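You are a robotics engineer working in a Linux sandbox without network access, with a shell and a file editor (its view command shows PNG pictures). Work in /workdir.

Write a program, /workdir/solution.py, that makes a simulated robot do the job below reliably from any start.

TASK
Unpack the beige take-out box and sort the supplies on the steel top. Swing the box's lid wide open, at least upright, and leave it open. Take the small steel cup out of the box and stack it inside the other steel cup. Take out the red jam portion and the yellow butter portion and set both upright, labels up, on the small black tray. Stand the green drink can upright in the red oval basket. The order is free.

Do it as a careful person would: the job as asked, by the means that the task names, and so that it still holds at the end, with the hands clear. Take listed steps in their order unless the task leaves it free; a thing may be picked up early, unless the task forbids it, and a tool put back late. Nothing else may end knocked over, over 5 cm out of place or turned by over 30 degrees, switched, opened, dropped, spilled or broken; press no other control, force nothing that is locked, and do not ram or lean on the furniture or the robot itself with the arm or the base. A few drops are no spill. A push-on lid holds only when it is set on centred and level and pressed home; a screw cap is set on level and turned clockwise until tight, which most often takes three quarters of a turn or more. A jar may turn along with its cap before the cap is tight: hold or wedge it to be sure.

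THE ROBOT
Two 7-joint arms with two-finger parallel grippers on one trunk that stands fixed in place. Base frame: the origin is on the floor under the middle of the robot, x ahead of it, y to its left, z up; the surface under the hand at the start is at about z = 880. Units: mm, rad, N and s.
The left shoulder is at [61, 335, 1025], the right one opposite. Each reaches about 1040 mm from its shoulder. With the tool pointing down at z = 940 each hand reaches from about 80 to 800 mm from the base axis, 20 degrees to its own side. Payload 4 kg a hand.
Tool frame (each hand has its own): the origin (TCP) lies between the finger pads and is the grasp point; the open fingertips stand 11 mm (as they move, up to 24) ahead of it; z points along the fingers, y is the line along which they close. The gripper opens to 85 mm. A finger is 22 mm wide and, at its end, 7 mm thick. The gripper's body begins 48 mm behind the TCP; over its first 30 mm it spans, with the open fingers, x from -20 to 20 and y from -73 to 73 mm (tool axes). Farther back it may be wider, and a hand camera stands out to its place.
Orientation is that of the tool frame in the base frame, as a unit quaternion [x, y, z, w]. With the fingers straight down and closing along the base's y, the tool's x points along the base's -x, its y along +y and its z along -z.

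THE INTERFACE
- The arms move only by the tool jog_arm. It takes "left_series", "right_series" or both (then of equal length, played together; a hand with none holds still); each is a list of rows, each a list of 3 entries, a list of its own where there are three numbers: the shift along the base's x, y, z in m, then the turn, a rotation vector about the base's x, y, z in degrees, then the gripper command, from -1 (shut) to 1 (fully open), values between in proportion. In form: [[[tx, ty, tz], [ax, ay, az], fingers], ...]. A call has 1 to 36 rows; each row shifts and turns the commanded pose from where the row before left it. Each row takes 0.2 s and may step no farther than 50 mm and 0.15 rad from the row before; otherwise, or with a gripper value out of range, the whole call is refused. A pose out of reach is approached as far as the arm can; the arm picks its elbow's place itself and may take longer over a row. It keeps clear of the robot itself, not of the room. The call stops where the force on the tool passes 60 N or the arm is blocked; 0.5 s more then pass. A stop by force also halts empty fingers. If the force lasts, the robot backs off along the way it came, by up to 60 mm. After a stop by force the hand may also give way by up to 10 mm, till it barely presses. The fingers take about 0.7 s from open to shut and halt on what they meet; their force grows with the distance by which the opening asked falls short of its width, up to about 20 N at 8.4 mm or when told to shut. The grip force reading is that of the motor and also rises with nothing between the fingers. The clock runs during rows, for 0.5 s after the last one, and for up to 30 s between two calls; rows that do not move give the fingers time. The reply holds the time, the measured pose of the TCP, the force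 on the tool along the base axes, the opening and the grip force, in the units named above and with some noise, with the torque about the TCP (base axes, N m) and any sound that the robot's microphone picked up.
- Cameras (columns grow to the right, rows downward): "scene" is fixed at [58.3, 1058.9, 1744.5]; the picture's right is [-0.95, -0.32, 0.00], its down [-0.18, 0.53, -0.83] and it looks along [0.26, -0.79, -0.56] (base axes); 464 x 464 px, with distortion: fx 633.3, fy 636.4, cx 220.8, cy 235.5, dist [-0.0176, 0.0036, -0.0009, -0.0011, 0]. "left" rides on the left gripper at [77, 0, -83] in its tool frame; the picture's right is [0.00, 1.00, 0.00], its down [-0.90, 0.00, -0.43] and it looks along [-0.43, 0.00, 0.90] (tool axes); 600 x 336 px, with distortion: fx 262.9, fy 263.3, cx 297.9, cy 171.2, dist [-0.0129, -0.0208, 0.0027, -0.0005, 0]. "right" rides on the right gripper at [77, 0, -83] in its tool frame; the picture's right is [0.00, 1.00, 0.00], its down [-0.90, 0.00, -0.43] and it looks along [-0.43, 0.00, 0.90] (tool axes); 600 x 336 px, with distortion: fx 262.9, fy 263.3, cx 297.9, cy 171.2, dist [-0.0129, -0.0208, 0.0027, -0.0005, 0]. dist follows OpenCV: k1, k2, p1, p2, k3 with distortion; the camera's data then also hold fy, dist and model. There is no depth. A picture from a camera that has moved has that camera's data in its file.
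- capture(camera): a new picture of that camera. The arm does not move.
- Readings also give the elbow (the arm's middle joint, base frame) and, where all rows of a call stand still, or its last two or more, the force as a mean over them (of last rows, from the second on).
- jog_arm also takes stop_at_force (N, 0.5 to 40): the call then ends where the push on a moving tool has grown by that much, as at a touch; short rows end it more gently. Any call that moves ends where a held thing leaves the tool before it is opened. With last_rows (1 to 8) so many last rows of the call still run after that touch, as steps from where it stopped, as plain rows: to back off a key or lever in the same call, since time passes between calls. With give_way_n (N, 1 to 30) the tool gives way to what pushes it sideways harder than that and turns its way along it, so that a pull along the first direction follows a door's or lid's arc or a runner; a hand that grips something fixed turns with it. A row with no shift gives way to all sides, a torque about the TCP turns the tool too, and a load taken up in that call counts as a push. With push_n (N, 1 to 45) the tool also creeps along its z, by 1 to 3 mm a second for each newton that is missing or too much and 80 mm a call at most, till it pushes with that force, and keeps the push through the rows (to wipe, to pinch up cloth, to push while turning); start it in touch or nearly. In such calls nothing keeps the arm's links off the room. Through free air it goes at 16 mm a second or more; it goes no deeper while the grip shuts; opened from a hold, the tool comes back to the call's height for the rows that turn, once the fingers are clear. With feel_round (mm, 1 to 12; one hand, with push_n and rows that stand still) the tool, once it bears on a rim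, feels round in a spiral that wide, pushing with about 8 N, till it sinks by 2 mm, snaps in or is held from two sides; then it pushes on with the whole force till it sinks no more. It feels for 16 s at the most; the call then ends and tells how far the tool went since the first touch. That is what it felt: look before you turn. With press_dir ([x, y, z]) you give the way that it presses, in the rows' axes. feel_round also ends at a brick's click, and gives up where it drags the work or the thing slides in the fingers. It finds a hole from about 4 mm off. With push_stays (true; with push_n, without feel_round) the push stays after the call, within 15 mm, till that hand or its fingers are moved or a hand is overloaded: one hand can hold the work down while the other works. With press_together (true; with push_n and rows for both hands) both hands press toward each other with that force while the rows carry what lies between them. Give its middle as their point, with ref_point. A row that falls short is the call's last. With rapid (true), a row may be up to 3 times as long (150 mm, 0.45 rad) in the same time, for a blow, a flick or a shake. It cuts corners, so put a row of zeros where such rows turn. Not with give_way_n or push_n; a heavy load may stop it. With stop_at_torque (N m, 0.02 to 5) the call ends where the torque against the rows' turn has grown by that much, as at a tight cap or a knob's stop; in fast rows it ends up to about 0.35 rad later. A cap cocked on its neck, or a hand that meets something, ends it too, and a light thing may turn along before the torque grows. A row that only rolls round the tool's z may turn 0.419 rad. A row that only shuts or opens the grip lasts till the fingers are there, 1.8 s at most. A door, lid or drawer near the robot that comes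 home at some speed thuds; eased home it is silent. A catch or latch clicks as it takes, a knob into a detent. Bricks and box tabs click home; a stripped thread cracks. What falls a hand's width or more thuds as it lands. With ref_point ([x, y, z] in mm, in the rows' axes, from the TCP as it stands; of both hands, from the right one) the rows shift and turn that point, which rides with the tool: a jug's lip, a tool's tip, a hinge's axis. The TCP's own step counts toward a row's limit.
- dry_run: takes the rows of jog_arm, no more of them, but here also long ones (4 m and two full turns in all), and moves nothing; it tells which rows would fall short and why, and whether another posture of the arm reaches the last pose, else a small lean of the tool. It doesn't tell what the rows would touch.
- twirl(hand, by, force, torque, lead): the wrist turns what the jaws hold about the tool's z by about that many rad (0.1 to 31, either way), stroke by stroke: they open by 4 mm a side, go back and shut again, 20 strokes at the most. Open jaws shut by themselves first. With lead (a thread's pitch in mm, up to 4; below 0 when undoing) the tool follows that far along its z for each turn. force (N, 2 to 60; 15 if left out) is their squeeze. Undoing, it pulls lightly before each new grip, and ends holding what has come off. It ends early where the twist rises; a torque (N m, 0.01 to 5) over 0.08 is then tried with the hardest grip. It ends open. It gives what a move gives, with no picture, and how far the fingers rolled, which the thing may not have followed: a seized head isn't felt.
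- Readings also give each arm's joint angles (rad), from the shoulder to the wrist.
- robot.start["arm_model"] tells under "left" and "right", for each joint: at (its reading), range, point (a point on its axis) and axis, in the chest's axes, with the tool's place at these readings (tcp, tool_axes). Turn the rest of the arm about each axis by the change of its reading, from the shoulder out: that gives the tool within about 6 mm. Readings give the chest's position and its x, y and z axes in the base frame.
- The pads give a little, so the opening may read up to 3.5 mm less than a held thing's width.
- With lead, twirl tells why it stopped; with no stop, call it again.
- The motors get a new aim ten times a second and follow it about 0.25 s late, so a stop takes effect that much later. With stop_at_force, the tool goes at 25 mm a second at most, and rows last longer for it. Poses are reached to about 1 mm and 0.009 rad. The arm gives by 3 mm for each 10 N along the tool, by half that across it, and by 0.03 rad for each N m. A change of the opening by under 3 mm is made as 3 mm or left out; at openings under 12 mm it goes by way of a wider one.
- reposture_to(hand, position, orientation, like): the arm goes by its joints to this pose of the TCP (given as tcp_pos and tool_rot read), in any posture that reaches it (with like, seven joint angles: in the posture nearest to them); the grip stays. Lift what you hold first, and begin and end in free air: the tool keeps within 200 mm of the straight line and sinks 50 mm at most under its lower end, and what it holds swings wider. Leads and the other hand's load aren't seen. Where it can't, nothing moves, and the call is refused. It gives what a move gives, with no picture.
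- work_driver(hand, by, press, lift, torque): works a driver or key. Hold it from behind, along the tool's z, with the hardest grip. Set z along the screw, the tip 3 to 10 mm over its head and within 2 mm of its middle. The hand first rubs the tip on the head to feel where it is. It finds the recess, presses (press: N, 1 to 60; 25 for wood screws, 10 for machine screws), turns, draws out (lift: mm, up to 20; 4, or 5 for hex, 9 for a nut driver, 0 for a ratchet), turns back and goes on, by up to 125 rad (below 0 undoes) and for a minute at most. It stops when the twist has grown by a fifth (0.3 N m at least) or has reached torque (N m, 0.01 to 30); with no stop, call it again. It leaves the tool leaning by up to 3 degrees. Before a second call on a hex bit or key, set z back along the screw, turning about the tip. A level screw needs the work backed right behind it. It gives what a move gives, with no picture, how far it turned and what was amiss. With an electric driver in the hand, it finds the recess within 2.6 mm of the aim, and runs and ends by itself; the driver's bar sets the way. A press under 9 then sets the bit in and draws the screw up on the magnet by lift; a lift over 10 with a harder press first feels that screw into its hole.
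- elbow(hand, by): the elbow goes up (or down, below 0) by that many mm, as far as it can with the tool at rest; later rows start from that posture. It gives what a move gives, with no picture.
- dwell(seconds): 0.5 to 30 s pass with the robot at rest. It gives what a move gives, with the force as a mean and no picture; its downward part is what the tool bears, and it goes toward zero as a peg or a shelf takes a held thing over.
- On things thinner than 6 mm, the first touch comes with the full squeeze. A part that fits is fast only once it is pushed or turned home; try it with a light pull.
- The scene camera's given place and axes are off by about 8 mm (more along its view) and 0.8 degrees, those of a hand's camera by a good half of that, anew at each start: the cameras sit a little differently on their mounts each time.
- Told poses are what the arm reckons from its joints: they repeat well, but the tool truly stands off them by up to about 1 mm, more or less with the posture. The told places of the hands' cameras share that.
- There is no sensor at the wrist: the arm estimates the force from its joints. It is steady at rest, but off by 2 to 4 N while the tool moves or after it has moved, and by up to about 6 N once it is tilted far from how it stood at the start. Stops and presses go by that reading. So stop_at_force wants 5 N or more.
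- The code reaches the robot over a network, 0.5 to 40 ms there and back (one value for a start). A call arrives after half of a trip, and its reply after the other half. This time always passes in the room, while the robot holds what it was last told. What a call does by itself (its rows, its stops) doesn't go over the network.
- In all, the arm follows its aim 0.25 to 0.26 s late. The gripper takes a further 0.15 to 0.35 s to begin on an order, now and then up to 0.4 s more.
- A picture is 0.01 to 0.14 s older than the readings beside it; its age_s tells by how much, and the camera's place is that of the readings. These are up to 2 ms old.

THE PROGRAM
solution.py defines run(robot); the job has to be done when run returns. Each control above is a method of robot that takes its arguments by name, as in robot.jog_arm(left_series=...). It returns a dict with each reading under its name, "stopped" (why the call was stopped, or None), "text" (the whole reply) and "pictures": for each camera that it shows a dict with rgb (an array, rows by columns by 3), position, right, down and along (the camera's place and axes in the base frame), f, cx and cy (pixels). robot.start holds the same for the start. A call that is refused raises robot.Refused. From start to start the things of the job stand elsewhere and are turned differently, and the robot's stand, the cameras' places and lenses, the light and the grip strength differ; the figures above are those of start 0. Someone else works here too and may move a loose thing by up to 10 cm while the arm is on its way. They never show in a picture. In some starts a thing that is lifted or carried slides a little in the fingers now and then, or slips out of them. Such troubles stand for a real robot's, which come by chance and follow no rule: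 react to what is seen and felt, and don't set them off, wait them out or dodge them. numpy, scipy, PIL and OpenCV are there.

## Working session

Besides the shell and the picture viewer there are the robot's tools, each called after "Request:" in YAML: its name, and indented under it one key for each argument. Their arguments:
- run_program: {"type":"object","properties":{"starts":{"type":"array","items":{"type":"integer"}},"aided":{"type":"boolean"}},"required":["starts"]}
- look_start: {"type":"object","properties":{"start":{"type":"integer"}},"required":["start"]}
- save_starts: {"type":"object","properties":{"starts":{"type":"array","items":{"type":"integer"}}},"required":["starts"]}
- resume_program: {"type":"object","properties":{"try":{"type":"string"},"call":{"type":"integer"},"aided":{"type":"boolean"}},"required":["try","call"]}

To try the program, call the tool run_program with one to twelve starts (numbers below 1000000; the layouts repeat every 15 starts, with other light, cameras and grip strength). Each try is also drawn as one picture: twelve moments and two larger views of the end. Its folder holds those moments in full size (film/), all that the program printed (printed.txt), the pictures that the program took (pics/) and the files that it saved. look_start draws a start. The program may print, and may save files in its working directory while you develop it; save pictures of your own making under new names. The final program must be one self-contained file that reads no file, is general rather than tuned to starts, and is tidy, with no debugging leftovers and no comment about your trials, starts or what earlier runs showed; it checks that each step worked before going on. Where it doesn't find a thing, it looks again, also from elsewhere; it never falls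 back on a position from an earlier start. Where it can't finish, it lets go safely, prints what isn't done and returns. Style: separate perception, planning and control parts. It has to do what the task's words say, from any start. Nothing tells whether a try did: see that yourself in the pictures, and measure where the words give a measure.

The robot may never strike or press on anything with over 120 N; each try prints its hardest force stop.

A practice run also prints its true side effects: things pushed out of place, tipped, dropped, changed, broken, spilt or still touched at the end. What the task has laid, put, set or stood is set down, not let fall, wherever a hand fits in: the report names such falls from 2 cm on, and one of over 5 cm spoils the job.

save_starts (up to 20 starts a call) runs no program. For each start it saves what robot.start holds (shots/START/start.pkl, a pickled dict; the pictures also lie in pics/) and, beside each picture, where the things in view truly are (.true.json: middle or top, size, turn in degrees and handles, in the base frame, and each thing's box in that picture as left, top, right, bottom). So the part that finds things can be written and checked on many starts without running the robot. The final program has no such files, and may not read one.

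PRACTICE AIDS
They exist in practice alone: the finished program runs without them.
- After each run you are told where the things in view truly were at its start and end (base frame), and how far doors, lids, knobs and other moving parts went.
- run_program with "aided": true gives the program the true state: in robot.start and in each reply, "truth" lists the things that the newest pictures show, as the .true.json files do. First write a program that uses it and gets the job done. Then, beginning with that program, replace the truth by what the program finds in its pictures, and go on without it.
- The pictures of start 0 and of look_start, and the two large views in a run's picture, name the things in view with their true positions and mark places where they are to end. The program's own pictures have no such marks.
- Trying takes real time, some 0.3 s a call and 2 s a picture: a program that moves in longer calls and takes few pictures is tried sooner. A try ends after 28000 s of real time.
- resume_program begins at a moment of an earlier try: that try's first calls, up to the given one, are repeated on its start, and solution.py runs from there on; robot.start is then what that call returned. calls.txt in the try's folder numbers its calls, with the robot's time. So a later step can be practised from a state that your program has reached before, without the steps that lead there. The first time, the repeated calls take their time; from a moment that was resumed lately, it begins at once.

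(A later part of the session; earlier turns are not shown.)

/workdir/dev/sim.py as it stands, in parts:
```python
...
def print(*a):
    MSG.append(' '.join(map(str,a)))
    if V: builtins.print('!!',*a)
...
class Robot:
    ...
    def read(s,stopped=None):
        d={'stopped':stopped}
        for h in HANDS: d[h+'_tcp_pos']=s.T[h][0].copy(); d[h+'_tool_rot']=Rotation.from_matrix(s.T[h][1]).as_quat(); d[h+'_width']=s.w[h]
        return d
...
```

```bash
cd /workdir; sed -n 800,1190p solution.py
```

```text
        shape = ROUND[thing.name]
        offset = points - thing.foot
        z = offset @ thing.axis
        radius = np.sqrt(np.maximum((offset ** 2).sum(-1) - z ** 2, 0))
        wall = np.maximum(shape.radius(z), np.interp(z, *zip(shape.profile[0], shape.profile[-1])))
        return prism_distance(radius - wall, np.abs(z - shape.height / 2) - shape.height / 2)
    p = thing.to_local(points)
    xy, z = p[..., :2], p[..., 2]
    if thing.name == "tray":
        return vessel_distance(outline_distance(xy, TRAY_HALF, TRAY_CORNER), z, TRAY_WALL, TRAY_HEIGHT)
    if thing.name == "basket":
        half = BASKET_FOOT_HALF + ramp(z, 0, BASKET_HEIGHT)[..., None] * (BASKET_HALF - BASKET_FOOT_HALF)
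        return vessel_distance(0.75 * oval_distance(xy, half), z, 3.0, BASKET_HEIGHT)
    base = vessel_distance(outline_distance(xy, BOX_HALF, BOX_CORNER), z, BOX_WALL, BOX_HEIGHT)
    return np.minimum(base, lid_distance(thing, points)) if with_lid else base


def bounds(thing):
    """The low and high corners of a block that holds the thing."""
    if thing.name in ROUND:
        points = round_points(thing, 8)
    else:
        points = rim_points(thing.name)
        if thing.name == "box":
            lid = block_points((0, LID_TAB), (-BOX_HALF[1], BOX_HALF[1]), (0, LID_DEPTH), 999)
            points = np.vstack([points, lid @ lid_axes(thing.lid).T + HINGE])
        points = thing.to_base(np.vstack([points, np.zeros(3)]))
    return points.min(0), points.max(0)


def clearance(poses, points, things, with_lid=True):
    """For each pose, the least distance from the tool-frame points to the top and the things."""
    poses = np.atleast_2d(poses)
    placed = points @ np.swapaxes(tool_axes(poses), 1, 2) + poses[:, None, :3]
    aside = np.maximum(np.minimum(LEFT_LIMIT - placed[..., 1], placed[..., 1] - RIGHT_LIMIT), placed[..., 2] - (TOP_Z + 250))
    least = np.minimum(np.minimum(placed[..., 2] - TOP_Z, aside).min(1), FAR_ENOUGH)
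    owner, placed = np.repeat(np.arange(len(poses)), len(points)), placed.reshape(-1, 3)
    for thing in things:
        low, high = bounds(thing)
        near = np.flatnonzero(placed[:, 2] < high[2] + FAR_ENOUGH)
        near = near[((placed[near] > low - FAR_ENOUGH) & (placed[near] < high + FAR_ENOUGH)).all(1)]
        np.minimum.at(least, owner[near], thing_distance(thing, placed[near], with_lid))
    return least


class Reach:
    """Tells which poses an arm takes with ease, with its elbow up."""

    def __init__(self, start, hand):
        model = start["arm_model"][hand]
        joints = np.array(model["point"])
        self.hand, self.side = hand, SIDE[hand]
        self.shoulder = joints[1] + start["chest position"]
        self.upper = np.linalg.norm(joints[3] - joints[1])
        self.fore = np.linalg.norm(joints[5] - joints[3])
        self.tool = np.linalg.norm(model["tcp"] - joints[5])
        self.wrist_bend = np.degrees(model["range"][5][1])
        self.yaws = self.side * np.arange(-30.0, 271.0, 10.0)
        self.refused = []

    def margin(self, poses):
        """How far each pose is from the arm's limits, in mm or degrees; below 0 it is out."""
        poses = np.atleast_2d(poses)
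        axes = tool_axes(poses)
        span = poses[:, :3] - self.tool * axes[:, :, 2] - self.shoulder
        length = np.linalg.norm(span, axis=1)
        out = unit(span)
        over = unit(UP - out * out[:, 2:])
        inward = (self.upper ** 2 - self.fore ** 2 + length ** 2) / (2 * length)
        elbow = out * inward[:, None] + over * np.sqrt(np.maximum(self.upper ** 2 - inward ** 2, 0))[:, None]
        forearm = unit(span - elbow)
        bend = np.degrees(np.arccos(np.clip((forearm * axes[:, :, 2]).sum(1), -1, 1)))
        hinge = np.cross(forearm, axes[:, :, 2])
        roll = np.degrees(np.arctan2(-(hinge * axes[:, :, 0]).sum(1), (hinge * axes[:, :, 1]).sum(1)))
        rough = poses[:, 3] - np.degrees(np.arctan2(span[:, 1], span[:, 0]))
        roll = self.side * (rough + (roll - rough + 180) % 360 - 180)
        unlike = [np.linalg.norm((poses - pose) / [4, 4, 4, 1.5, 0.7], axis=1) - 10 for pose in self.refused]
        return np.min([self.upper + self.fore - 14 - length, length - 280, self.wrist_bend - 4 - bend, bend - 15,
                       roll - 10, 330 - roll, *unlike], axis=0)


@dataclass
class Transfer:
    """One thing taken from one place to another by one hand."""
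    hand: str
    opening: float
    grasp: np.ndarray
    release: np.ndarray
    cost: float

    def is_like(self, other):
        return (self.hand, self.opening) == (other.hand, other.opening) and np.abs(self.grasp - other.grasp)[3:].max() < 4


def shortfall(value, wanted):
    return np.maximum(wanted - value, 0)


def stand_off(name, gap):
    """How far back from its hold the hand is when the fingertips are this gap short of the thing."""
    return ROUND[name].grip_below_top + ROUND[name].grip_overlap + gap


def pose_costs(reach, name, poses, opening, obstacles):
    """How awkward it is to get to each of these holds with open fingers, and to rise from it."""
    stages = [poses, backed(poses, 14.0), backed(poses, stand_off(name, 40.0)), shifted(poses, 55 * UP)]
    margin = np.min([reach.margin(stage) for stage in stages + [backed(poses, stand_off(name, 70.0))]], axis=0)
    cost, points = np.full(len(poses), np.inf), hand_points(opening, closing_to=ROUND[name].width)
    room = np.where(margin > 0, FAR_ENOUGH, 0.0)
    for stage in stages:
        ok = room > 0.6
        if ok.any():
            room[ok] = np.minimum(room[ok], clearance(stage[ok], points, obstacles))
    cost[room > 0.6] = (1.5 * shortfall(room, 7) ** 2 + 0.3 * shortfall(room, 25))[room > 0.6]
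    gap = (opening - ROUND[name].width) / 2
    cost += 0.5 * shortfall(margin, 20) + 1.5 * shortfall(gap, 8) ** 2 + 0.3 * shortfall(gap, 9)
    return cost + 0.2 * np.abs(poses[:, 4]) + 0.005 * poses[:, 4] ** 2


def grasp_poses(reach, thing, aside, shallower):
    """Poses that hold the thing, with the pads off its middle by aside and less deep by shallower."""
    shape = ROUND[thing.name]
    if thing.lying:
        poses = grid([0], [0], [0], thing.yaw % 180 + np.arange(-540, 361, 180), np.arange(-65.0, 66.0, 5.0))
    else:
        yaws = np.union1d(reach.yaws, reach.yaws + 5) if aside else reach.yaws
        poses = grid([0], [0], [0], yaws, np.arange(-40.0, 41.0, 5.0))
    offset = [-aside, 0, tip_depth(shape.width) - shape.grip_overlap + shallower]
    return shifted(poses, thing.along(shape.height - shape.grip_below_top) - tool_axes(poses) @ offset)


def upright_tilt(axis):
    """The tool's tilt that brings an axis, or each of many, upright; the axis is given in the tool's frame."""
    return np.degrees(np.arctan2(-axis[..., 0], -axis[..., 2]))


def release_poses(reach, held, goal):
    """Poses in which the held thing stands upright on the goal."""
    poses = grid([0], [0], [0], reach.yaws, [upright_tilt(held.axis)])
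    return shifted(poses, goal - tool_axes(poses) @ held.foot)


def plan_release(reach, held, goal, obstacles, yaw):
    """The easiest way to set the held thing on the goal, as (cost, pose, opening); it prefers this yaw."""
    poses, plans = release_poses(reach, held, goal), []
    for opening in ROUND[held.name].openings:
        cost = pose_costs(reach, held.name, poses, opening, obstacles) + 0.05 * np.abs(poses[:, 3] - yaw)
        plans.append((cost.min(), poses[cost.argmin()], opening))
        if cost.min() < 25:
            break
    return min(plans, key=lambda plan: plan[0])


def plan_transfer(reaches, thing, goal, pick_obstacles, place_obstacles, current=None):
    """The easiest way to take the thing to the goal, or None. It prefers the current plan."""
    shape, best = ROUND[thing.name], None
    for (aside, shallower), opening in itertools.product(GRIP_SHIFTS, shape.openings):
        shallower = min(shallower, shape.grip_overlap - 7)
        least = 0.8 * aside ** 2 + 3 * shallower
        for reach in reaches.values():
            if best and best.cost < least + 12 + 1.5 * shortfall((opening - shape.width) / 2, 8) ** 2:
                continue
            poses = grasp_poses(reach, thing, aside, shallower)
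            yaw, tilt = poses[:, 3], np.round(upright_tilt(thing.axis @ tool_axes(poses)), 1)
            costs = (pose_costs(reach, thing.name, poses, opening, pick_obstacles) + least + 0.02 * np.abs(yaw)
                     + 0.02 * (400 - reach.side * (thing.foot[1] + goal[1])))
            if current and current.hand == reach.hand:
                change = np.abs(poses[:, 3:] - current.grasp[3:]) @ [0.05, 0.2]
                costs += np.minimum(change, 6) + 4 * (change > 0.2) + 3 * (opening != current.opening)
            elif current:
                costs += 25
            for each in np.unique(tilt[np.abs(tilt) < 80]):
                index = np.where(tilt == each, costs, np.inf).argmin()
                if tilt[index] != each or costs[index] >= (best.cost if best else np.inf):
                    continue
                held = in_hand(thing, poses[index, :3], tool_axes(poses[index]))
                cost, release, _ = plan_release(reach, held, goal, place_obstacles, yaw[index])
                if costs[index] + cost < (best.cost if best else np.inf):
                    best = Transfer(reach.hand, opening, poses[index], release, costs[index] + cost)
    return best


def tray_spot(tray, occupants):
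    """A place for a portion on the tray, off the rim and off what is there."""
    spots = grid(np.arange(-50.0, 51.0, 5.0), np.arange(-20.0, 21.0, 5.0), [FLOOR])
    costs = np.abs(np.abs(spots[:, 0]) - 30) + 2 * np.abs(spots[:, 1])
    spots = tray.to_base(spots)
    for thing in occupants:
        costs = costs + 5 * shortfall(thing_distance(thing, spots + PORTION.height * UP), 40)
    return spots[(costs - 0.01 * spots[:, 0]).argmin()]


def rest_pose(hand):
    return make_pose((330.0, SIDE[hand] * 310.0, 1180.0), SIDE[hand] * 30.0, 0.0)


def routes(start, end, shoulder, free):
    """Ways that rise from start, cross on one level and sink to end, the shortest first."""
    low, high = sorted([start[2], end[2]])
    ways = []
    for z in np.unique([*(low + np.array([0, 8, 16, 24, 32, 40, 50, 60, 75, 90, 130, 170, 220])), high, high + 60]):
        ends = np.array([make_pose((*pose[:2], max(z, pose[2])), *pose[3:]) for pose in (start, end)])
        if free(ends).all():
            inward = unit((shoulder - ends[:, :3]) * [1, 1, 0])
            bends = grid(np.arange(280.0, 761.0, 60.0), np.arange(-330.0, 331.0, 60.0), [z], *ends.mean(0)[3:, None])
            middles = [[], *(shifted(ends, far * inward) for far in (100, 180, 260)), *bends[free(bends), None]]
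            ways += [np.array([start, ends[0], *middle, ends[1], end]) for middle in middles]
    return sorted(ways, key=lambda way: np.linalg.norm(np.diff(way[:, :3], axis=0), axis=1).sum() + 40 * len(way))


def plan_route(reach, start, end, points, obstacles, margin):
    """A short way from start to end that keeps the margin, or as much of it as it can, or None."""
    def free(poses):
        ok = reach.margin(poses) > -6
        if ok.any():
            ok[ok] = clearance(poses[ok], points, obstacles) >= kept
        return ok

    for kept in (margin, (margin + 3) / 2, 3.0):
        for way in routes(start, end, reach.shoulder, free):
            if all(free(sample_way(way[1:-1], step, turn)).all() for step, turn in ((50.0, 40.0), (8.0, 5.0))):
                return list(way[1:])
    return None


def peek_pose(pose, target):
    """The pose, shifted on the level till the camera's picture just begins at the target's edge."""
    axes = tool_axes(pose)
    rim = (target.to_base(rim_points(target.name)) - pose[:3]) @ axes - CAMERA_PLACE
    level = unit(axes[:, 0] * [1, 1, 0])
    x, z = level @ axes[:, 0], level @ axes[:, 2]
    slope = np.tan(np.radians(2.0))
    return shifted(pose, np.clip(((rim[:, 0] - slope * rim[:, 2]) / (x - slope * z)).max(), -70, 50) * level)


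def plan_viewpoint(reaches, thing, distance, others, hand_in_use, eyes):
    """A hand and a pose that show the thing from this distance, past the others and unlike these eyes, or None."""
    sight, plans = unit(np.array([-0.3, 0, 1])), []
    line_of_sight = CAMERA_PLACE + np.arange(20.0, distance - 60, 10.0)[:, None] * sight
    for reach in reaches.values():
        poses = grid([0], [0], [0], reach.yaws[::2], np.arange(-40.0, 41.0, 10.0))
        poses = shifted(poses, thing.middle - tool_axes(poses) @ (CAMERA_PLACE + distance * sight))
        margin, room = reach.margin(poses), clearance(poses, hand_points(FULL_OPENING), [thing, *others])
        costs = (0.05 * np.abs(poses[:, 3]) + 0.3 * np.abs(poses[:, 4]) + shortfall(margin, 20) + shortfall(room, 30)
                 + 2 * shortfall(clearance(poses, line_of_sight, others), 20)
                 - 0.03 * reach.side * thing.foot[1] - 6 * (reach.hand == hand_in_use))
        for eye in eyes:
            apart = np.degrees(np.arccos(np.clip(tool_axes(poses) @ sight @ unit(thing.middle - eye), -1, 1)))
            costs += 1.5 * shortfall(apart, 35)
        plans += [(cost, reach.hand, pose) for cost, pose, ok in zip(costs, poses, (margin > 0) & (room > 15)) if ok]
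    return min(plans, key=lambda plan: plan[0])[1:] if plans else None


def lid_way(box, turn, tilt):
    """Poses that slip the shut fingers under the lid's front edge, push it back and draw away."""
    yaw = box.yaw + turn
    axes = tool_axes(make_pose(np.zeros(3), yaw, tilt))
    corner = tip_depth(0.0) * axes[:, 2] - 11.0 * axes[:, 0]

    def pose(angle, out, deep):
        return make_pose(box.to_base(HINGE + lid_axes(angle) @ [out, 0, deep]) - corner, yaw, tilt)

    def on_arc(angle):
        return pose(angle, np.interp(angle, [40, 55, 70, 85], [135, 125, 110, 100]),
                    np.interp(angle, [40, 55, 70, 85], [-5, 5, 20, 24]))

    if box.lid < 50:
        entry = [pose(box.lid, 215, 0), pose(box.lid, 185, -22), pose(box.lid, 135, -22)]
    else:
        entry = [backed(on_arc(box.lid - 22), 50), on_arc(box.lid - 22)]
    arc = [on_arc(angle) for angle in np.linspace(min(box.lid + 12, LID_GOAL), LID_GOAL, 10)]
    return entry + arc + [shifted(backed(arc[-1], 70), about_z(box.yaw) @ [-50.0, 0, 0])]


def lid_meets(box, thing):
    """Tells whether the lid would meet a round thing behind the box as it swings open."""
    swung = [replace(box, lid=angle) for angle in np.arange(70.0, LID_GOAL + 10, 10.0)]
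    return min(lid_distance(each, round_points(thing)).min() for each in swung) < 3


def plan_lid(reaches, box, obstacles, hand_in_use=None):
    """The easiest hand and way to open the lid, or None."""
    plans = []
    for reach in reaches.values():
        for turn, tilt in grid([0, -10, 10, -20, 20], [50, 45, 55, 40]):
            way = lid_way(box, turn, tilt)
            spare = reach.margin(np.array(way)).min()
            room = clearance(np.array(way), hand_points(0.0), obstacles, with_lid=False).min()
            if spare > 0 and room > 2:
                cost = (abs(turn) + abs(tilt - 50) + shortfall(spare, 20) + 2 * shortfall(room, 15)
                        - 0.02 * reach.side * box.foot[1] - 10 * (reach.hand == hand_in_use))
                plans.append((cost, reach.hand, way))
    return min(plans, key=lambda plan: plan[0])[1:] if plans else None


# ======================================================================================
# Control
# ======================================================================================

MAX_ROWS = 36


class Trouble(Exception):
    """A step went wrong; the job makes the hand safe and tries again."""


class Arms:
    """Moves the hands and keeps the newest readings."""

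    def __init__(self, robot):
        self.robot = robot
        self.readings = robot.start
        self.opening = {hand: FULL_OPENING for hand in HANDS}
        self.yaw = {hand: 0.0 for hand in HANDS}

    def frame(self, hand):
        return tool_frame(self.readings, hand)

    def pose(self, hand):
        position, axes = self.frame(hand)
        yaw = np.degrees(np.arctan2(-axes[0, 1], axes[1, 1]))
        yaw = self.yaw[hand] + (yaw - self.yaw[hand] + 180) % 360 - 180
        return make_pose(position, yaw, np.degrees(np.arctan2(-axes[2, 0], -axes[2, 2])))

    def is_at(self, hand, pose, within):
        off = self.pose(hand) - pose
        return np.linalg.norm(off[:3]) < within and np.abs(off[3:]).max() < within

    def width(self, hand):
        return self.readings[hand + "_width"]

    def rows(self, hand, poses):
        position, axes = self.frame(hand)
        rows = []
        for pose, next_axes in zip(poses, tool_axes(poses)):
            turn = Rotation.from_matrix(next_axes @ axes.T).as_rotvec(degrees=True)
            rows.append([((pose[:3] - position) / 1000).tolist(), turn.tolist(), self.finger_command(hand)])
            position, axes = pose[:3], next_axes
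        return rows

    def finger_command(self, hand):
        return float(np.clip(2 * self.opening[hand] / FULL_OPENING - 1, -1, 1))

    def send(self, hand, rows, **options):
        try:
            self.readings = self.robot.jog_arm(**{hand + "_series": rows}, **options)
        except self.robot.Refused as refusal:
            raise Trouble(f"a move was refused: {refusal}") from refusal
        return self.readings["stopped"]

    def move(self, hand, way, step=40.0, turn=7.0, **options):
        """Follows the poses; gives the reason where the arm stopped early, else None."""
        poses = sample_way([self.pose(hand), *way], step, turn)
        for first in range(0, len(poses), MAX_ROWS):
            passed = np.vstack([self.pose(hand), poses[first:first + MAX_ROWS]])
            stopped = self.send(hand, self.rows(hand, passed[1:]), **options)
            self.yaw[hand] = passed[self.nearest(hand, passed) if stopped else -1, 3]
            if stopped:
                return stopped
        return None

    def nearest(self, hand, poses):
        position, axes = self.frame(hand)
        return (np.linalg.norm(poses[:, :3] - position, axis=1) - 50 * tool_axes(poses)[:, :, 1] @ axes[:, 1]).argmin()

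    def set_fingers(self, hand, opening):
        if opening != self.opening[hand]:
            self.opening[hand] = opening
            self.send(hand, [[[0, 0, 0], [0, 0, 0], self.finger_command(hand)]])
        return self.width(hand)

    def settle(self):
        self.readings = self.robot.dwell(seconds=0.5)
        return self.readings


# ======================================================================================
# The job
# ======================================================================================

STEPS = {"can": "the can does not stand in the basket",
         "lid": "the lid is not wide open",
         "butter": "the butter does not stand on the tray",
         "jam": "the jam does not stand on the tray",
         "cup": "the cup is not stacked in the other cup"}
DESTINATION = {"can": "basket", "butter": "tray", "jam": "tray", "cup": "other cup"}
CONTENTS = ("butter", "jam", "cup")
SURVEY_POSES = ((530, 140, 1160, 0, 10), (430, 120, 1180, 20, -10), (560, 230, 1110, 30, 20), (480, 0, 1130, 0, 20),
                (400, 220, 1100, 80, 0), (640, 100, 1110, 0, 20))    # of the left hand; the right one's are mirrored
MOVED_AT_MOST = 120.0
OPEN_ENOUGH = 100.0
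```

```bash
cd /workdir; sed -n 1190,1575p solution.py
```

```text
OPEN_ENOUGH = 100.0
AWKWARD = 60.0


class Job:
    def __init__(self, robot):
        self.arms, self.scene = Arms(robot), Scene(robot)
        self.things = self.scene.things
        self.reaches = {hand: Reach(robot.start, hand) for hand in HANDS}
        self.hand = None
        self.held = None
        self.done = set()
        self.missed = []

    # ---- moving and looking --------------------------------------------------------------

    def use(self, hand):
        """Makes this the working hand and takes the other one out of its way."""
        for other in HANDS:
            if other != hand and not self.arms.is_at(other, rest_pose(other), 15):
                self.hand = other
                self.travel(rest_pose(other))
        self.hand = hand

    def travel(self, pose, margin=20.0):
        """Takes the working hand, and what it holds, to the pose."""
        hand, reach = self.hand, self.reaches[self.hand]
        points = hand_points(self.arms.width(hand), self.held)
        obstacles = self.scene.others(self.held.name) if self.held else self.scene.others()
        start = self.arms.pose(hand)
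        if np.abs(pose - start).max() < 60:
            margin = min(margin, *(clearance([start, pose], points, obstacles) - 1))
        way = [pose]
        if margin < 3 or clearance(sample_way([start, pose], 5.0, 4.0), points, obstacles).min() < margin \
                or reach.margin(sample_way([start, pose], 30.0, 10.0)).min() < -6:
            way = plan_route(reach, start, pose, points, obstacles, max(margin, 8.0))
        if way is None:
            reach.refused.append(pose)
            raise Trouble("there is no free way for the hand")
        self.follow(way, step=22.0 if self.held else 35.0, turn=5.0 if self.held else 7.0)
        if not self.arms.is_at(hand, pose, 5):
            reach.refused.append(pose)
            raise Trouble("the arm fell short of its aim")

    def follow(self, way, **options):
        stopped = self.arms.move(self.hand, way, **options)
        self.check_hold()
        if stopped:
            raise Trouble(stopped)

    def feel_way(self, pose, step, force):
        """Goes slowly to the pose; tells whether the hand met something first."""
        stopped = self.arms.move(self.hand, [pose], step=step, stop_at_force=force)
        self.check_hold()
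        return stopped is not None

    def look(self):
        readings = self.arms.settle()
        self.check_hold()
        return self.scene.capture(self.hand, readings)

    def look_at(self, thing, distance, earlier_views=()):
        """Takes a picture of the thing, from another side than the earlier views."""
        plan = plan_viewpoint(self.reaches, thing, distance, self.scene.others(thing.name), self.hand,
                              [view.eye for view in earlier_views])
        if plan is None:
            raise Trouble(f"no hand gets to a place that shows the {thing.name}")
        hand, pose = plan
        self.use(hand)
        self.arms.set_fingers(hand, FULL_OPENING)
        self.travel(pose)
        return self.look()

    def survey(self, names, views=(), may_have_tipped=False):
        """Looks over the top from more and more places, till these things are found."""
        views, missing = list(views), list(names)
        for first in range(0, len(SURVEY_POSES), 2):
            for hand in HANDS:
                self.use(hand)
                self.arms.set_fingers(hand, FULL_OPENING)
                for pose in SURVEY_POSES[first:first + 2]:
                    self.travel(np.array(pose, float) * [1, SIDE[hand], 1, SIDE[hand], 1])
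                    views.append(self.look())
            missing = [name for name in missing if not self.scene.find(name, views, may_have_tipped=may_have_tipped)]
            if not missing:
                break
        return not missing

    def locate(self, name):
        """Finds a thing afresh: about its last place, from several sides, then anywhere."""
        about, views = self.things.get(name, self.things.get("box") if name in CONTENTS else None), []
        carried_about = name in DESTINATION
        for distance in (240.0, 240.0, 280.0, 320.0) if about else ():
            views.append(self.look_at(about, distance, views))
            for reach, earlier in itertools.product([170.0] if carried_about else [20.0, 170.0], views[:-1]):
                if self.scene.find(name, [earlier, views[-1]], reach, may_have_tipped=carried_about):
                    return
        if self.missed.count(name) >= 2 or not self.survey([name], may_have_tipped=carried_about):
            self.missed.append(name)
            self.things.pop(name, None)
            raise Trouble(f"the {name} is nowhere to be seen")

    def follow_up(self, view, name, *neighbours):
        """Finds the thing near its last place and tells how far it has moved, or None if it isn't there."""
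        before = self.things[name]
        for other in neighbours:
            if other != name and other in self.things and self.scene.in_view(other, view, 0.3 if other == "box" else 0.6):
                self.scene.find(other, [view], 30.0)
        if not self.scene.find(name, [view], MOVED_AT_MOST):
            return None
        return np.linalg.norm(self.things[name].middle - before.middle)

    # ---- the lid -------------------------------------------------------------------------

    def open_lid(self):
        if "box" not in self.things:
            self.locate("box")
        if "can" in self.things and lid_meets(self.things["box"], self.things["can"]):
            raise Trouble("the can stands in the way of the lid")
        hand, close = None, False
        for _ in range(8):
            plan = plan_lid(self.reaches, self.things["box"], self.scene.others(), hand)
            if plan is None:
                raise Trouble("no hand gets at the lid")
            hand, way = plan
            self.use(hand)
            self.arms.set_fingers(hand, 0.0 if close else FULL_OPENING)
            self.travel(way[0] if close else shifted(way[0], [-10, 0, 40]), 15.0)
            moved = self.follow_up(self.look(), "box")
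            if moved is None:
                self.locate("box")
            if close and moved is not None and moved < 6:
                break
            close = moved is not None and moved < 10
        else:
            raise Trouble("the box does not stay in its place")
        self.follow(way[1:], step=12.0)
        self.things["box"].lid = LID_GOAL
        self.check_lid()

    def check_lid(self):
        """Looks into the open box, and notes what is in it."""
        views = []
        for distance in (260.0, 300.0):
            views.append(self.look_at(self.things["box"], distance, views))
            if self.scene.find("box", views, 60.0, lids=np.arange(10.0, 126.0, 10.0)):
                break
        else:
            self.locate("box")
        if self.things["box"].lid < OPEN_ENOUGH:
            raise Trouble(STEPS["lid"])
        for name in CONTENTS:
            if name not in self.things:
                self.scene.find(name, views, 130.0)

    # ---- taking a thing to its place -------------------------------------------------------

    def goal(self, name):
        """Where the thing's foot is to be, and what the hand has to keep off there."""
        destination = self.things[DESTINATION[name]]
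        if name == "cup":
            return destination.foot + NESTED * UP, self.scene.others(name, destination.name)
        if name == "can":
            return destination.foot + FLOOR * UP, self.scene.others(name)
        others = self.scene.others(name)
        return tray_spot(destination, [thing for thing in others if thing.name in ROUND]), others

    def transfer(self, name, cost_limit):
        if name == "cup" and name in self.scene.doubtful and "other cup" in self.things:
            if self.scene.find_stack(self.look_at(self.things["other cup"], 200.0)):
                return
        for needed in (DESTINATION[name], name):
            if needed not in self.things or needed in self.scene.doubtful:
                self.locate(needed)
        plan = self.approach(name, cost_limit)
        self.take(name, plan)
        opening = self.deliver(name, plan.release[3])
        self.let_go(opening)
        self.check_placed(name, self.look())

    def approach(self, name, cost_limit):
        """Brings the open fingers ever nearer to the thing, and plans anew after every look."""
        gaps, stage, plan = (70.0, 32.0, 12.0), 0, None
        for _ in range(14):
            goal, around_goal = self.goal(name)
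            last, plan = plan, plan_transfer(self.reaches, self.things[name], goal, self.scene.others(name), around_goal, plan)
            if plan is None or plan.cost > cost_limit:
                raise Trouble(f"there is too little room round the {name}")
            if last and not plan.is_like(last):
                stage = min(stage, 1 if plan.hand == last.hand else 0)
            if stage == len(gaps):
                return plan
            self.use(plan.hand)
            if stage == 0:
                self.arms.set_fingers(plan.hand, FULL_OPENING)
            self.travel(backed(plan.grasp, stand_off(name, gaps[stage])), 20.0 if stage == 0 else 8.0)
            if stage > 0:
                self.arms.set_fingers(plan.hand, plan.opening)
            moved = self.follow_up(self.look(), name, "box", *(each for each in CONTENTS if each not in self.done))
            if moved is None:
                self.back_off()
                self.locate(name)
                stage = 0
            elif moved < (8.0, 4.0, 2.5)[stage]:
                stage += 1
            else:
                stage = min(stage, 1)
        raise Trouble(f"the {name} does not stay in its place")

    def take(self, name, plan):
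        hand, thing = plan.hand, self.things[name]
        self.follow([backed(plan.grasp, stand_off(name, 8.0))])
        if self.feel_way(plan.grasp, 4.0, 7.0):
            self.reaches[hand].refused.append(plan.grasp)
            raise Trouble(f"a finger met something beside the {name}")
        frame = self.arms.frame(hand)
        self.scene.doubtful.add(name)
        if not -5.5 < self.arms.set_fingers(hand, 0.0) - ROUND[name].width < 2.5:
            self.arms.set_fingers(hand, plan.opening)
            raise Trouble(f"the fingers did not close on the {name}")
        self.held = in_hand(thing, *frame)

    def check_hold(self):
        if self.held and self.arms.width(self.hand) < 0.6 * 2 * ROUND[self.held.name].profile[0][1]:
            name = self.held.name
            self.things[name], self.held = self.scene.dropped(carried(self.held, *self.arms.frame(self.hand))), None
            raise Trouble(f"the {name} slipped out of the fingers")

    def measure_hold(self, view):
        """Sees how the thing sits in the fingers now; gives the view without what it hides."""
        score, held = fit_held(self.held, view)
        if score > GOOD_SCORE[held.name]:
            self.held = held
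        return view.behind(carried(self.held, *view.tool))

    def plan_release(self, name, yaw):
        goal, obstacles = self.goal(name)
        cost, release, opening = plan_release(self.reaches[self.hand], self.held, goal, obstacles, yaw)
        if not np.isfinite(cost):
            raise Trouble(f"there is no room to set the {name} down")
        return release, opening

    def peek(self, release, destination, rise):
        """Goes to where the camera sees the destination past the held thing."""
        points, obstacles = hand_points(self.arms.width(self.hand), self.held), self.scene.others(self.held.name)
        poses = [peek_pose(shifted(release, (rise + more) * UP), destination) for more in range(0, 60, 6)]
        poses = np.array(poses + [shifted(release, rise * UP)])
        ok = (clearance(poses, points, obstacles) > 10) & (self.reaches[self.hand].margin(poses) > 0)
        self.travel(poses[ok.argmax() if ok.any() else -1], 11.0)

    def deliver(self, name, yaw):
        """Carries the held thing over its goal and lowers it till it stands; gives the opening to let go with."""
        destination, over_goal, rise, tolerance = DESTINATION[name], False, 32.0, 7.0
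        for _ in range(10):
            release, opening = self.plan_release(name, yaw)
            yaw = release[3]
            if over_goal:
                self.travel(shifted(release, 28 * UP), 8.0)
            else:
                self.peek(release, self.things[destination], rise)
            view, moved = self.measure_hold(self.look()), 0.0
            if not over_goal or self.scene.in_view(destination, view, 0.3):
                moved = self.follow_up(view, destination, *(LABEL.keys() & self.done - {name}))
            if moved is None and not over_goal:
                rise += 60
                if rise > 160:
                    self.scene.doubtful.add(destination)
                    raise Trouble(f"the {destination} is not where it was")
            elif over_goal and moved is not None and moved < 4:
                release, opening = self.plan_release(name, yaw)
                if self.set_down(release, tolerance):
                    return opening
                over_goal, tolerance = False, min(tolerance + 3.5, 14.0)
            else:
                over_goal, rise = moved is not None and moved < 8, 32.0
        raise Trouble(f"the {name} could not be set down")

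    def set_down(self, release, tolerance):
        """Lowers the held thing; tells whether it was borne at the height of its goal."""
        self.follow([shifted(release, 24 * UP)], step=10.0)
        for _ in range(2):
            touched = self.feel_way(shifted(release, -7 * UP), 2.0, 6.0)
            height = self.arms.pose(self.hand)[2] - release[2]
            if height < 7:
                break
        if touched and height < tolerance:
            return True
        self.follow([shifted(release, 32 * UP)], step=10.0)
        return False

    def let_go(self, opening):
        name = self.held.name
        self.things[name], self.held = carried(self.held, *self.arms.frame(self.hand)), None
        self.arms.set_fingers(self.hand, opening)
        self.follow([backed(self.arms.pose(self.hand), stand_off(name, 60.0))], step=15.0)

    def check_placed(self, name, view):
        """Makes sure from the view that the thing stands upright in its destination."""
        self.scene.doubtful.add(name)
        if name == "cup":
            placed = self.scene.find_stack(view)
        else:
            destination = DESTINATION[name]
            placed = (self.scene.find(name, [view], 40.0) and self.scene.find(destination, [view.behind(self.things[name])], 40.0)
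                      and floor_margin(self.things[destination], self.things[name].foot) > ROUND[name].profile[0][1])
        if not placed:
            self.scene.doubtful.update([name, DESTINATION[name]])
            raise Trouble(STEPS[name])

    # ---- the whole ---------------------------------------------------------------------------

    def back_off(self):
        """Draws the working hand back from whatever it is near."""
        pose = self.arms.pose(self.hand)
        room = clearance(pose, hand_points(self.arms.width(self.hand)), self.scene.others())[0]
        if room < FAR_ENOUGH:
            self.arms.move(self.hand, [backed(pose, 60.0)], step=15.0)

    def put_back(self):
        """Sets the held thing down where it was taken, or else where it is."""
        name = self.held.name
        try:
            origin = self.scene.dropped(self.things[name]).foot
            cost, release, _ = plan_release(self.reaches[self.hand], self.held, origin, self.scene.others(name),
                                            self.arms.pose(self.hand)[3])
            if np.isfinite(cost):
                self.travel(shifted(release, 50 * UP), 11.0)
        except Trouble:
            if not self.held:
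                return
        pose = self.arms.pose(self.hand)
        drop = round_points(carried(self.held, *self.arms.frame(self.hand)))[:, 2].min() - TOP_Z + 6
        self.feel_way(shifted(pose, -drop * UP), 3.0, 6.0)
        self.let_go(min(ROUND[name].width + 8, FULL_OPENING))

    def make_safe(self):
        try:
            if self.held:
                self.put_back()
            elif self.hand:
                self.back_off()
        except Trouble as trouble:
            print(trouble)

    def attempt(self, action, *arguments):
        try:
            action(*arguments)
            return True
        except Trouble as trouble:
            print(trouble)
            self.make_safe()
            return False

    def do_step(self, step, cost_limit):
        if step == "lid":
            self.open_lid()
        else:
            self.transfer(step, cost_limit)

    def inspect(self, step):
        if step == "lid":
            self.check_lid()
        else:
            self.check_placed(step, self.look_at(self.things[step], 230.0))

    def run(self):
        self.attempt(self.survey, ("box", "basket", "can", "tray", "other cup"), self.scene.start_views())
        for turn in range(7):
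            for step in STEPS:
                if step in self.done or (step in CONTENTS and "lid" not in self.done):
                    continue
                for _ in range(3 if step == "can" and turn == 0 else 1):
                    if self.attempt(self.do_step, step, AWKWARD if turn == 0 and step in CONTENTS else np.inf):
                        self.done.add(step)
                        break
            if len(self.done) == len(STEPS):
                self.done = {step for step in reversed(STEPS) if self.attempt(self.inspect, step)}
                if len(self.done) == len(STEPS):
                    break
        self.attempt(self.use, None)
        return [failure for step, failure in STEPS.items() if step not in self.done]


def run(robot):
    undone = Job(robot).run()
    print("Not done: " + "; ".join(undone) + "." if undone else "All done.")
```

```bash
cd /workdir; ls runs/009_start41; cat runs/009_start41/printed.txt; ls runs/009_start41/film | head -20
```

```text
calls.txt
film
film.png
pics
printed.txt
solution.py
the can slipped out of the fingers
the can slipped out of the fingers
All done.
00_0s.png
01_30s.png
02_46s.png
03_71s.png
04_90s.png
05_113s.png
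06_127s.png
07_157s.png
08_187s.png
09_221s.png
10_261s.png
11_295s.png
```

View /workdir/runs/009_start41/film.png

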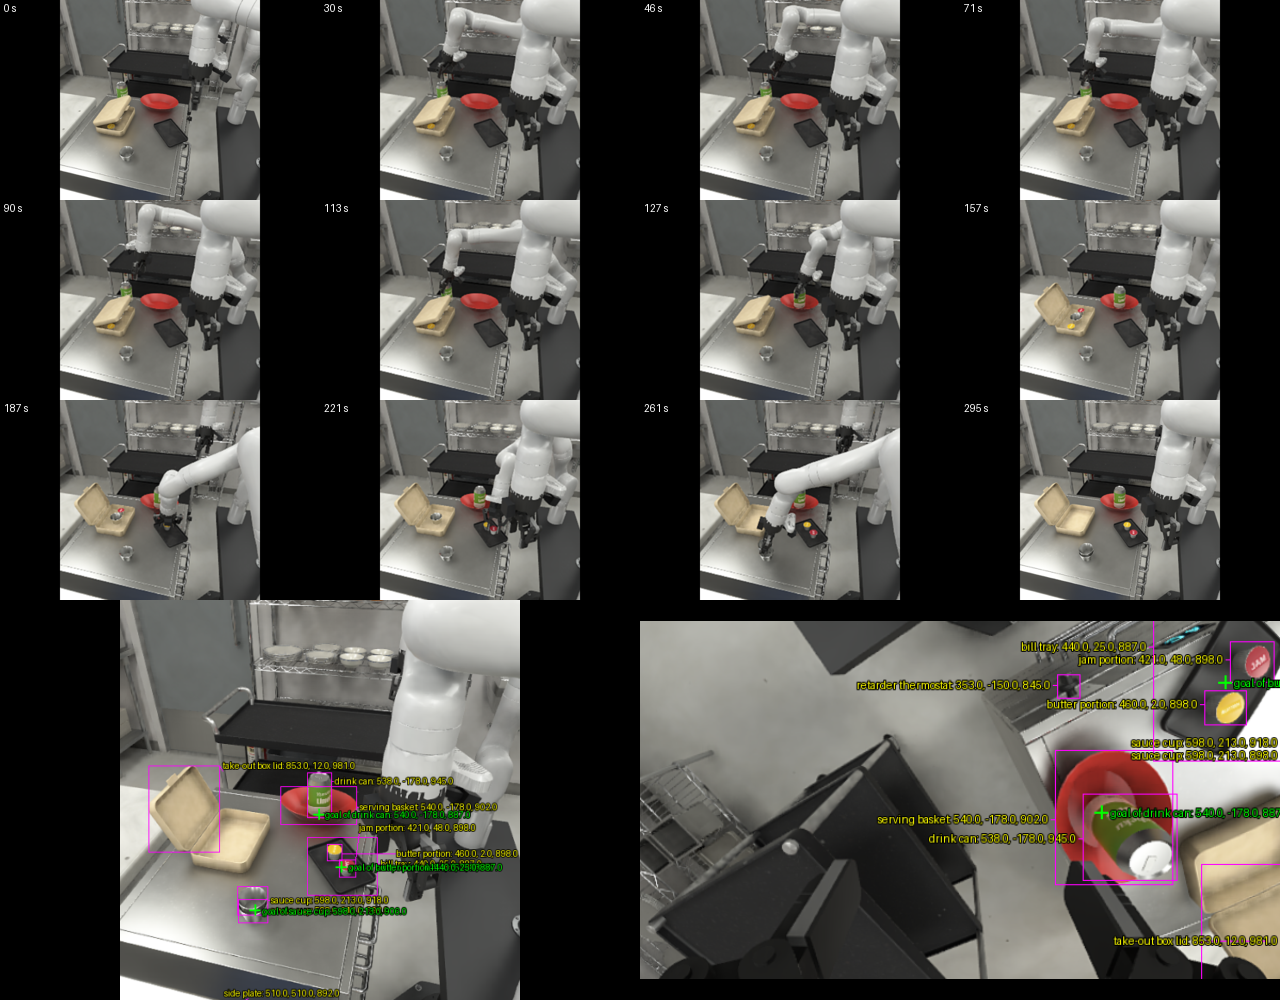

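```bash
cd /workdir; cut -c1-220 runs/009_start41/calls.txt | sed -n 1,90p; ls runs/009_start41/pics | grep png | head -80
```

```text
1 1.9 s jog_arm
2 3.8 s jog_arm
3 4.8 s dwell
4 4.8 s capture
5 6.4 s jog_arm
6 7.5 s dwell
7 7.5 s capture
8 9.7 s jog_arm
9 12.6 s jog_arm
10 13.6 s dwell
11 13.6 s capture
12 15.4 s jog_arm
13 16.4 s dwell
14 16.4 s capture
15 29.9 s jog_arm
16 30.9 s dwell
17 30.9 s capture
18 32.5 s jog_arm
19 33.6 s dwell
20 33.6 s capture
21 35.0 s jog_arm
22 36.0 s dwell
23 36.1 s capture
24 37.2 s jog_arm
25 40.5 s jog_arm
26 42.4 s jog_arm
27 44.7 s jog_arm
28 46.0 s jog_arm
29 47.5 s jog_arm
30 49.2 s jog_arm
31 50.3 s dwell
32 50.3 s capture
33 54.6 s jog_arm
34 55.6 s dwell
35 55.6 s capture
36 64.7 s jog_arm
37 65.8 s dwell
38 65.8 s capture
39 67.2 s jog_arm
40 68.2 s dwell
41 68.2 s capture
42 69.6 s jog_arm
43 70.6 s dwell
44 70.7 s capture
45 72.0 s jog_arm
46 75.4 s jog_arm
47 77.0 s jog_arm
48 79.1 s jog_arm
49 80.5 s jog_arm
50 82.0 s jog_arm
51 83.1 s jog_arm
52 84.1 s dwell
53 84.2 s capture
54 89.7 s jog_arm
55 90.7 s dwell
56 90.7 s capture
57 100.7 s jog_arm
58 101.8 s dwell
59 101.8 s capture
60 103.1 s jog_arm
61 104.1 s dwell
62 104.2 s capture
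63 105.5 s jog_arm
64 106.5 s dwell
65 106.5 s capture
66 107.8 s jog_arm
67 111.3 s jog_arm
68 113.3 s jog_arm
69 117.3 s jog_arm
70 118.3 s dwell
71 118.3 s capture
72 120.4 s jog_arm
73 121.4 s dwell
74 121.4 s capture
75 122.3 s jog_arm
76 125.9 s jog_arm
77 127.2 s jog_arm
78 129.2 s jog_arm
79 130.2 s dwell
80 130.2 s capture
81 132.4 s jog_arm
82 133.4 s dwell
83 133.4 s capture
84 135.5 s jog_arm
85 136.6 s jog_arm
86 137.6 s dwell
87 137.6 s capture
88 146.4 s jog_arm
89 148.6 s jog_arm
90 150.4 s jog_arm
000_left.png
000_right.png
000_scene.png
004_left.png
008_left.png
013_right.png
016_right.png
020_right.png
023_right.png
027_right.png
038_right.png
042_right.png
046_right.png
049_right.png
053_right.png
064_right.png
068_right.png
072_right.png
075_right.png
079_right.png
086_right.png
090_right.png
097_right.png
100_right.png
105_right.png
112_right.png
117_left.png
122_left.png
125_left.png
132_left.png
135_left.png
142_left.png
147_right.png
151_right.png
154_right.png
161_right.png
165_right.png
171_right.png
177_left.png
181_left.png
185_left.png
191_left.png
195_left.png
201_left.png
205_left.png
209_left.png
212_left.png
215_left.png
221_right.png
```

```bash
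cd /workdir; cp solution.py dev/solution_run009.py; awk 'length>120{print FNR": "length": "$0}' solution.py; python3 - <<'E'
import ast,re,collections
src=open('/workdir/solution.py').read()
t=ast.parse(src)
names=collections.Counter(re.findall(r'[A-Za-z_][A-Za-z_0-9]*',src))
defs=[]
for n in ast.walk(t):
    if isinstance(n,(ast.FunctionDef,ast.ClassDef)): defs.append(n.name)
    if isinstance(n,ast.Name) and isinstance(n.ctx,ast.Store): defs.append(n.id)
    if isinstance(n,ast.Attribute) and isinstance(n.ctx,ast.Store): defs.append(n.attr)
    if isinstance(n,ast.arg): defs.append(n.arg)
    if isinstance(n,ast.alias): defs.append(n.asname or n.name)
print(sorted({d for d in defs if names[d]<2}))
for f in ast.walk(t):
    if isinstance(f,ast.FunctionDef):
        st={n.id for n in ast.walk(f) if isinstance(n,ast.Name) and isinstance(n.ctx,ast.Store)}|{a.arg for a in f.args.args}
        ld={n.id for n in ast.walk(f) if isinstance(n,ast.Name) and isinstance(n.ctx,ast.Load)}
        u=st-ld-{'_','self'}
        if u: print(f.name,u)
attrs={n.attr for n in ast.walk(t) if isinstance(n,ast.Attribute) and isinstance(n.ctx,ast.Store)}
ld={n.attr for n in ast.walk(t) if isinstance(n,ast.Attribute) and isinstance(n.ctx,ast.Load)}
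print(attrs-ld)
E
cat dev/mk.sh
```

```text
61: 123:             ((122.0, 26.8, "top"), (119.0, 24.2, "top"), (107.0, 33.1, "side"), (42.0, 33.1, "side"), (9.0, 33.1, "side")),
227: 121:     hue, saturation, value = np.moveaxis(cv2.cvtColor(cv2.GaussianBlur(rgb, (0, 0), 0.7) / 255, cv2.COLOR_RGB2HSV), 2, 0)
313: 123:         lines = [(np.linspace(a, b, count + 1) + [0, 42.55, 0]) * [1, side, 1] for a, b, count in ends for side in (1, -1)]
369: 124:         seen = maps.reshape(-1, 4).astype(np.float32) @ np.column_stack([points, np.ones(len(points))]).T.astype(np.float32)
433: 126:     lid_rim, lid_top = [outline_points(BOX_HALF - 0.5, BOX_CORNER, z, 40) + [BOX_HALF[0], 0, 0] for z in (1.0, LID_DEPTH - 1)]
648: 121:                 places = places[np.linalg.norm((places - other.middle)[:, :2], axis=1) > ROUND[other.name].width / 2 + 6]
658: 125:         distance = min(np.linalg.norm(view.eye - np.clip(view.eye, [*area[0], 0], [*area[1], TOP_Z + 40])) for view in views)
689: 122:         (single, _), (stacked, cup) = [find_resting("cup", [view], places, 2.0, lambda xy: np.full(len(xy), TOP_Z + rise))
774: 121:     cameras = [block_points((45, 105), (-25, 25), (-120, -72), 25), block_points((40, 100), (-48, 48), (-195, -145), 32)]
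785: 124:     return np.minimum(prism_distance(np.abs(outline + wall / 2) - wall / 2, z - height), prism_distance(outline, z - FLOOR))
834: 125:     aside = np.maximum(np.minimum(LEFT_LIMIT - placed[..., 1], placed[..., 1] - RIGHT_LIMIT), placed[..., 2] - (TOP_Z + 250))
891: 122:         return (self.hand, self.opening) == (other.hand, other.opening) and np.abs(self.grasp - other.grasp)[3:].max() < 4
1296: 122:             if other != name and other in self.things and self.scene.in_view(other, view, 0.3 if other == "box" else 0.6):
1375: 127:             last, plan = plan, plan_transfer(self.reaches, self.things[name], goal, self.scene.others(name), around_goal, plan)
1493: 130:             placed = (self.scene.find(name, [view], 40.0) and self.scene.find(destination, [view.behind(self.things[name])], 40.0)
[]
set()
#!/bin/sh
cd /workdir/dev
cat p0_head.py p1_shapes.py p2_see.py p2b_find.py p3_plan.py p4_ctrl.py p5_job.py > ../final.py
if [ "$1" = final ]; then cp ../final.py ../solution.py; else cat ../final.py trace.py $1 > ../solution.py; fi
python3 -c "import ast;ast.parse(open('../solution.py').read())"
```

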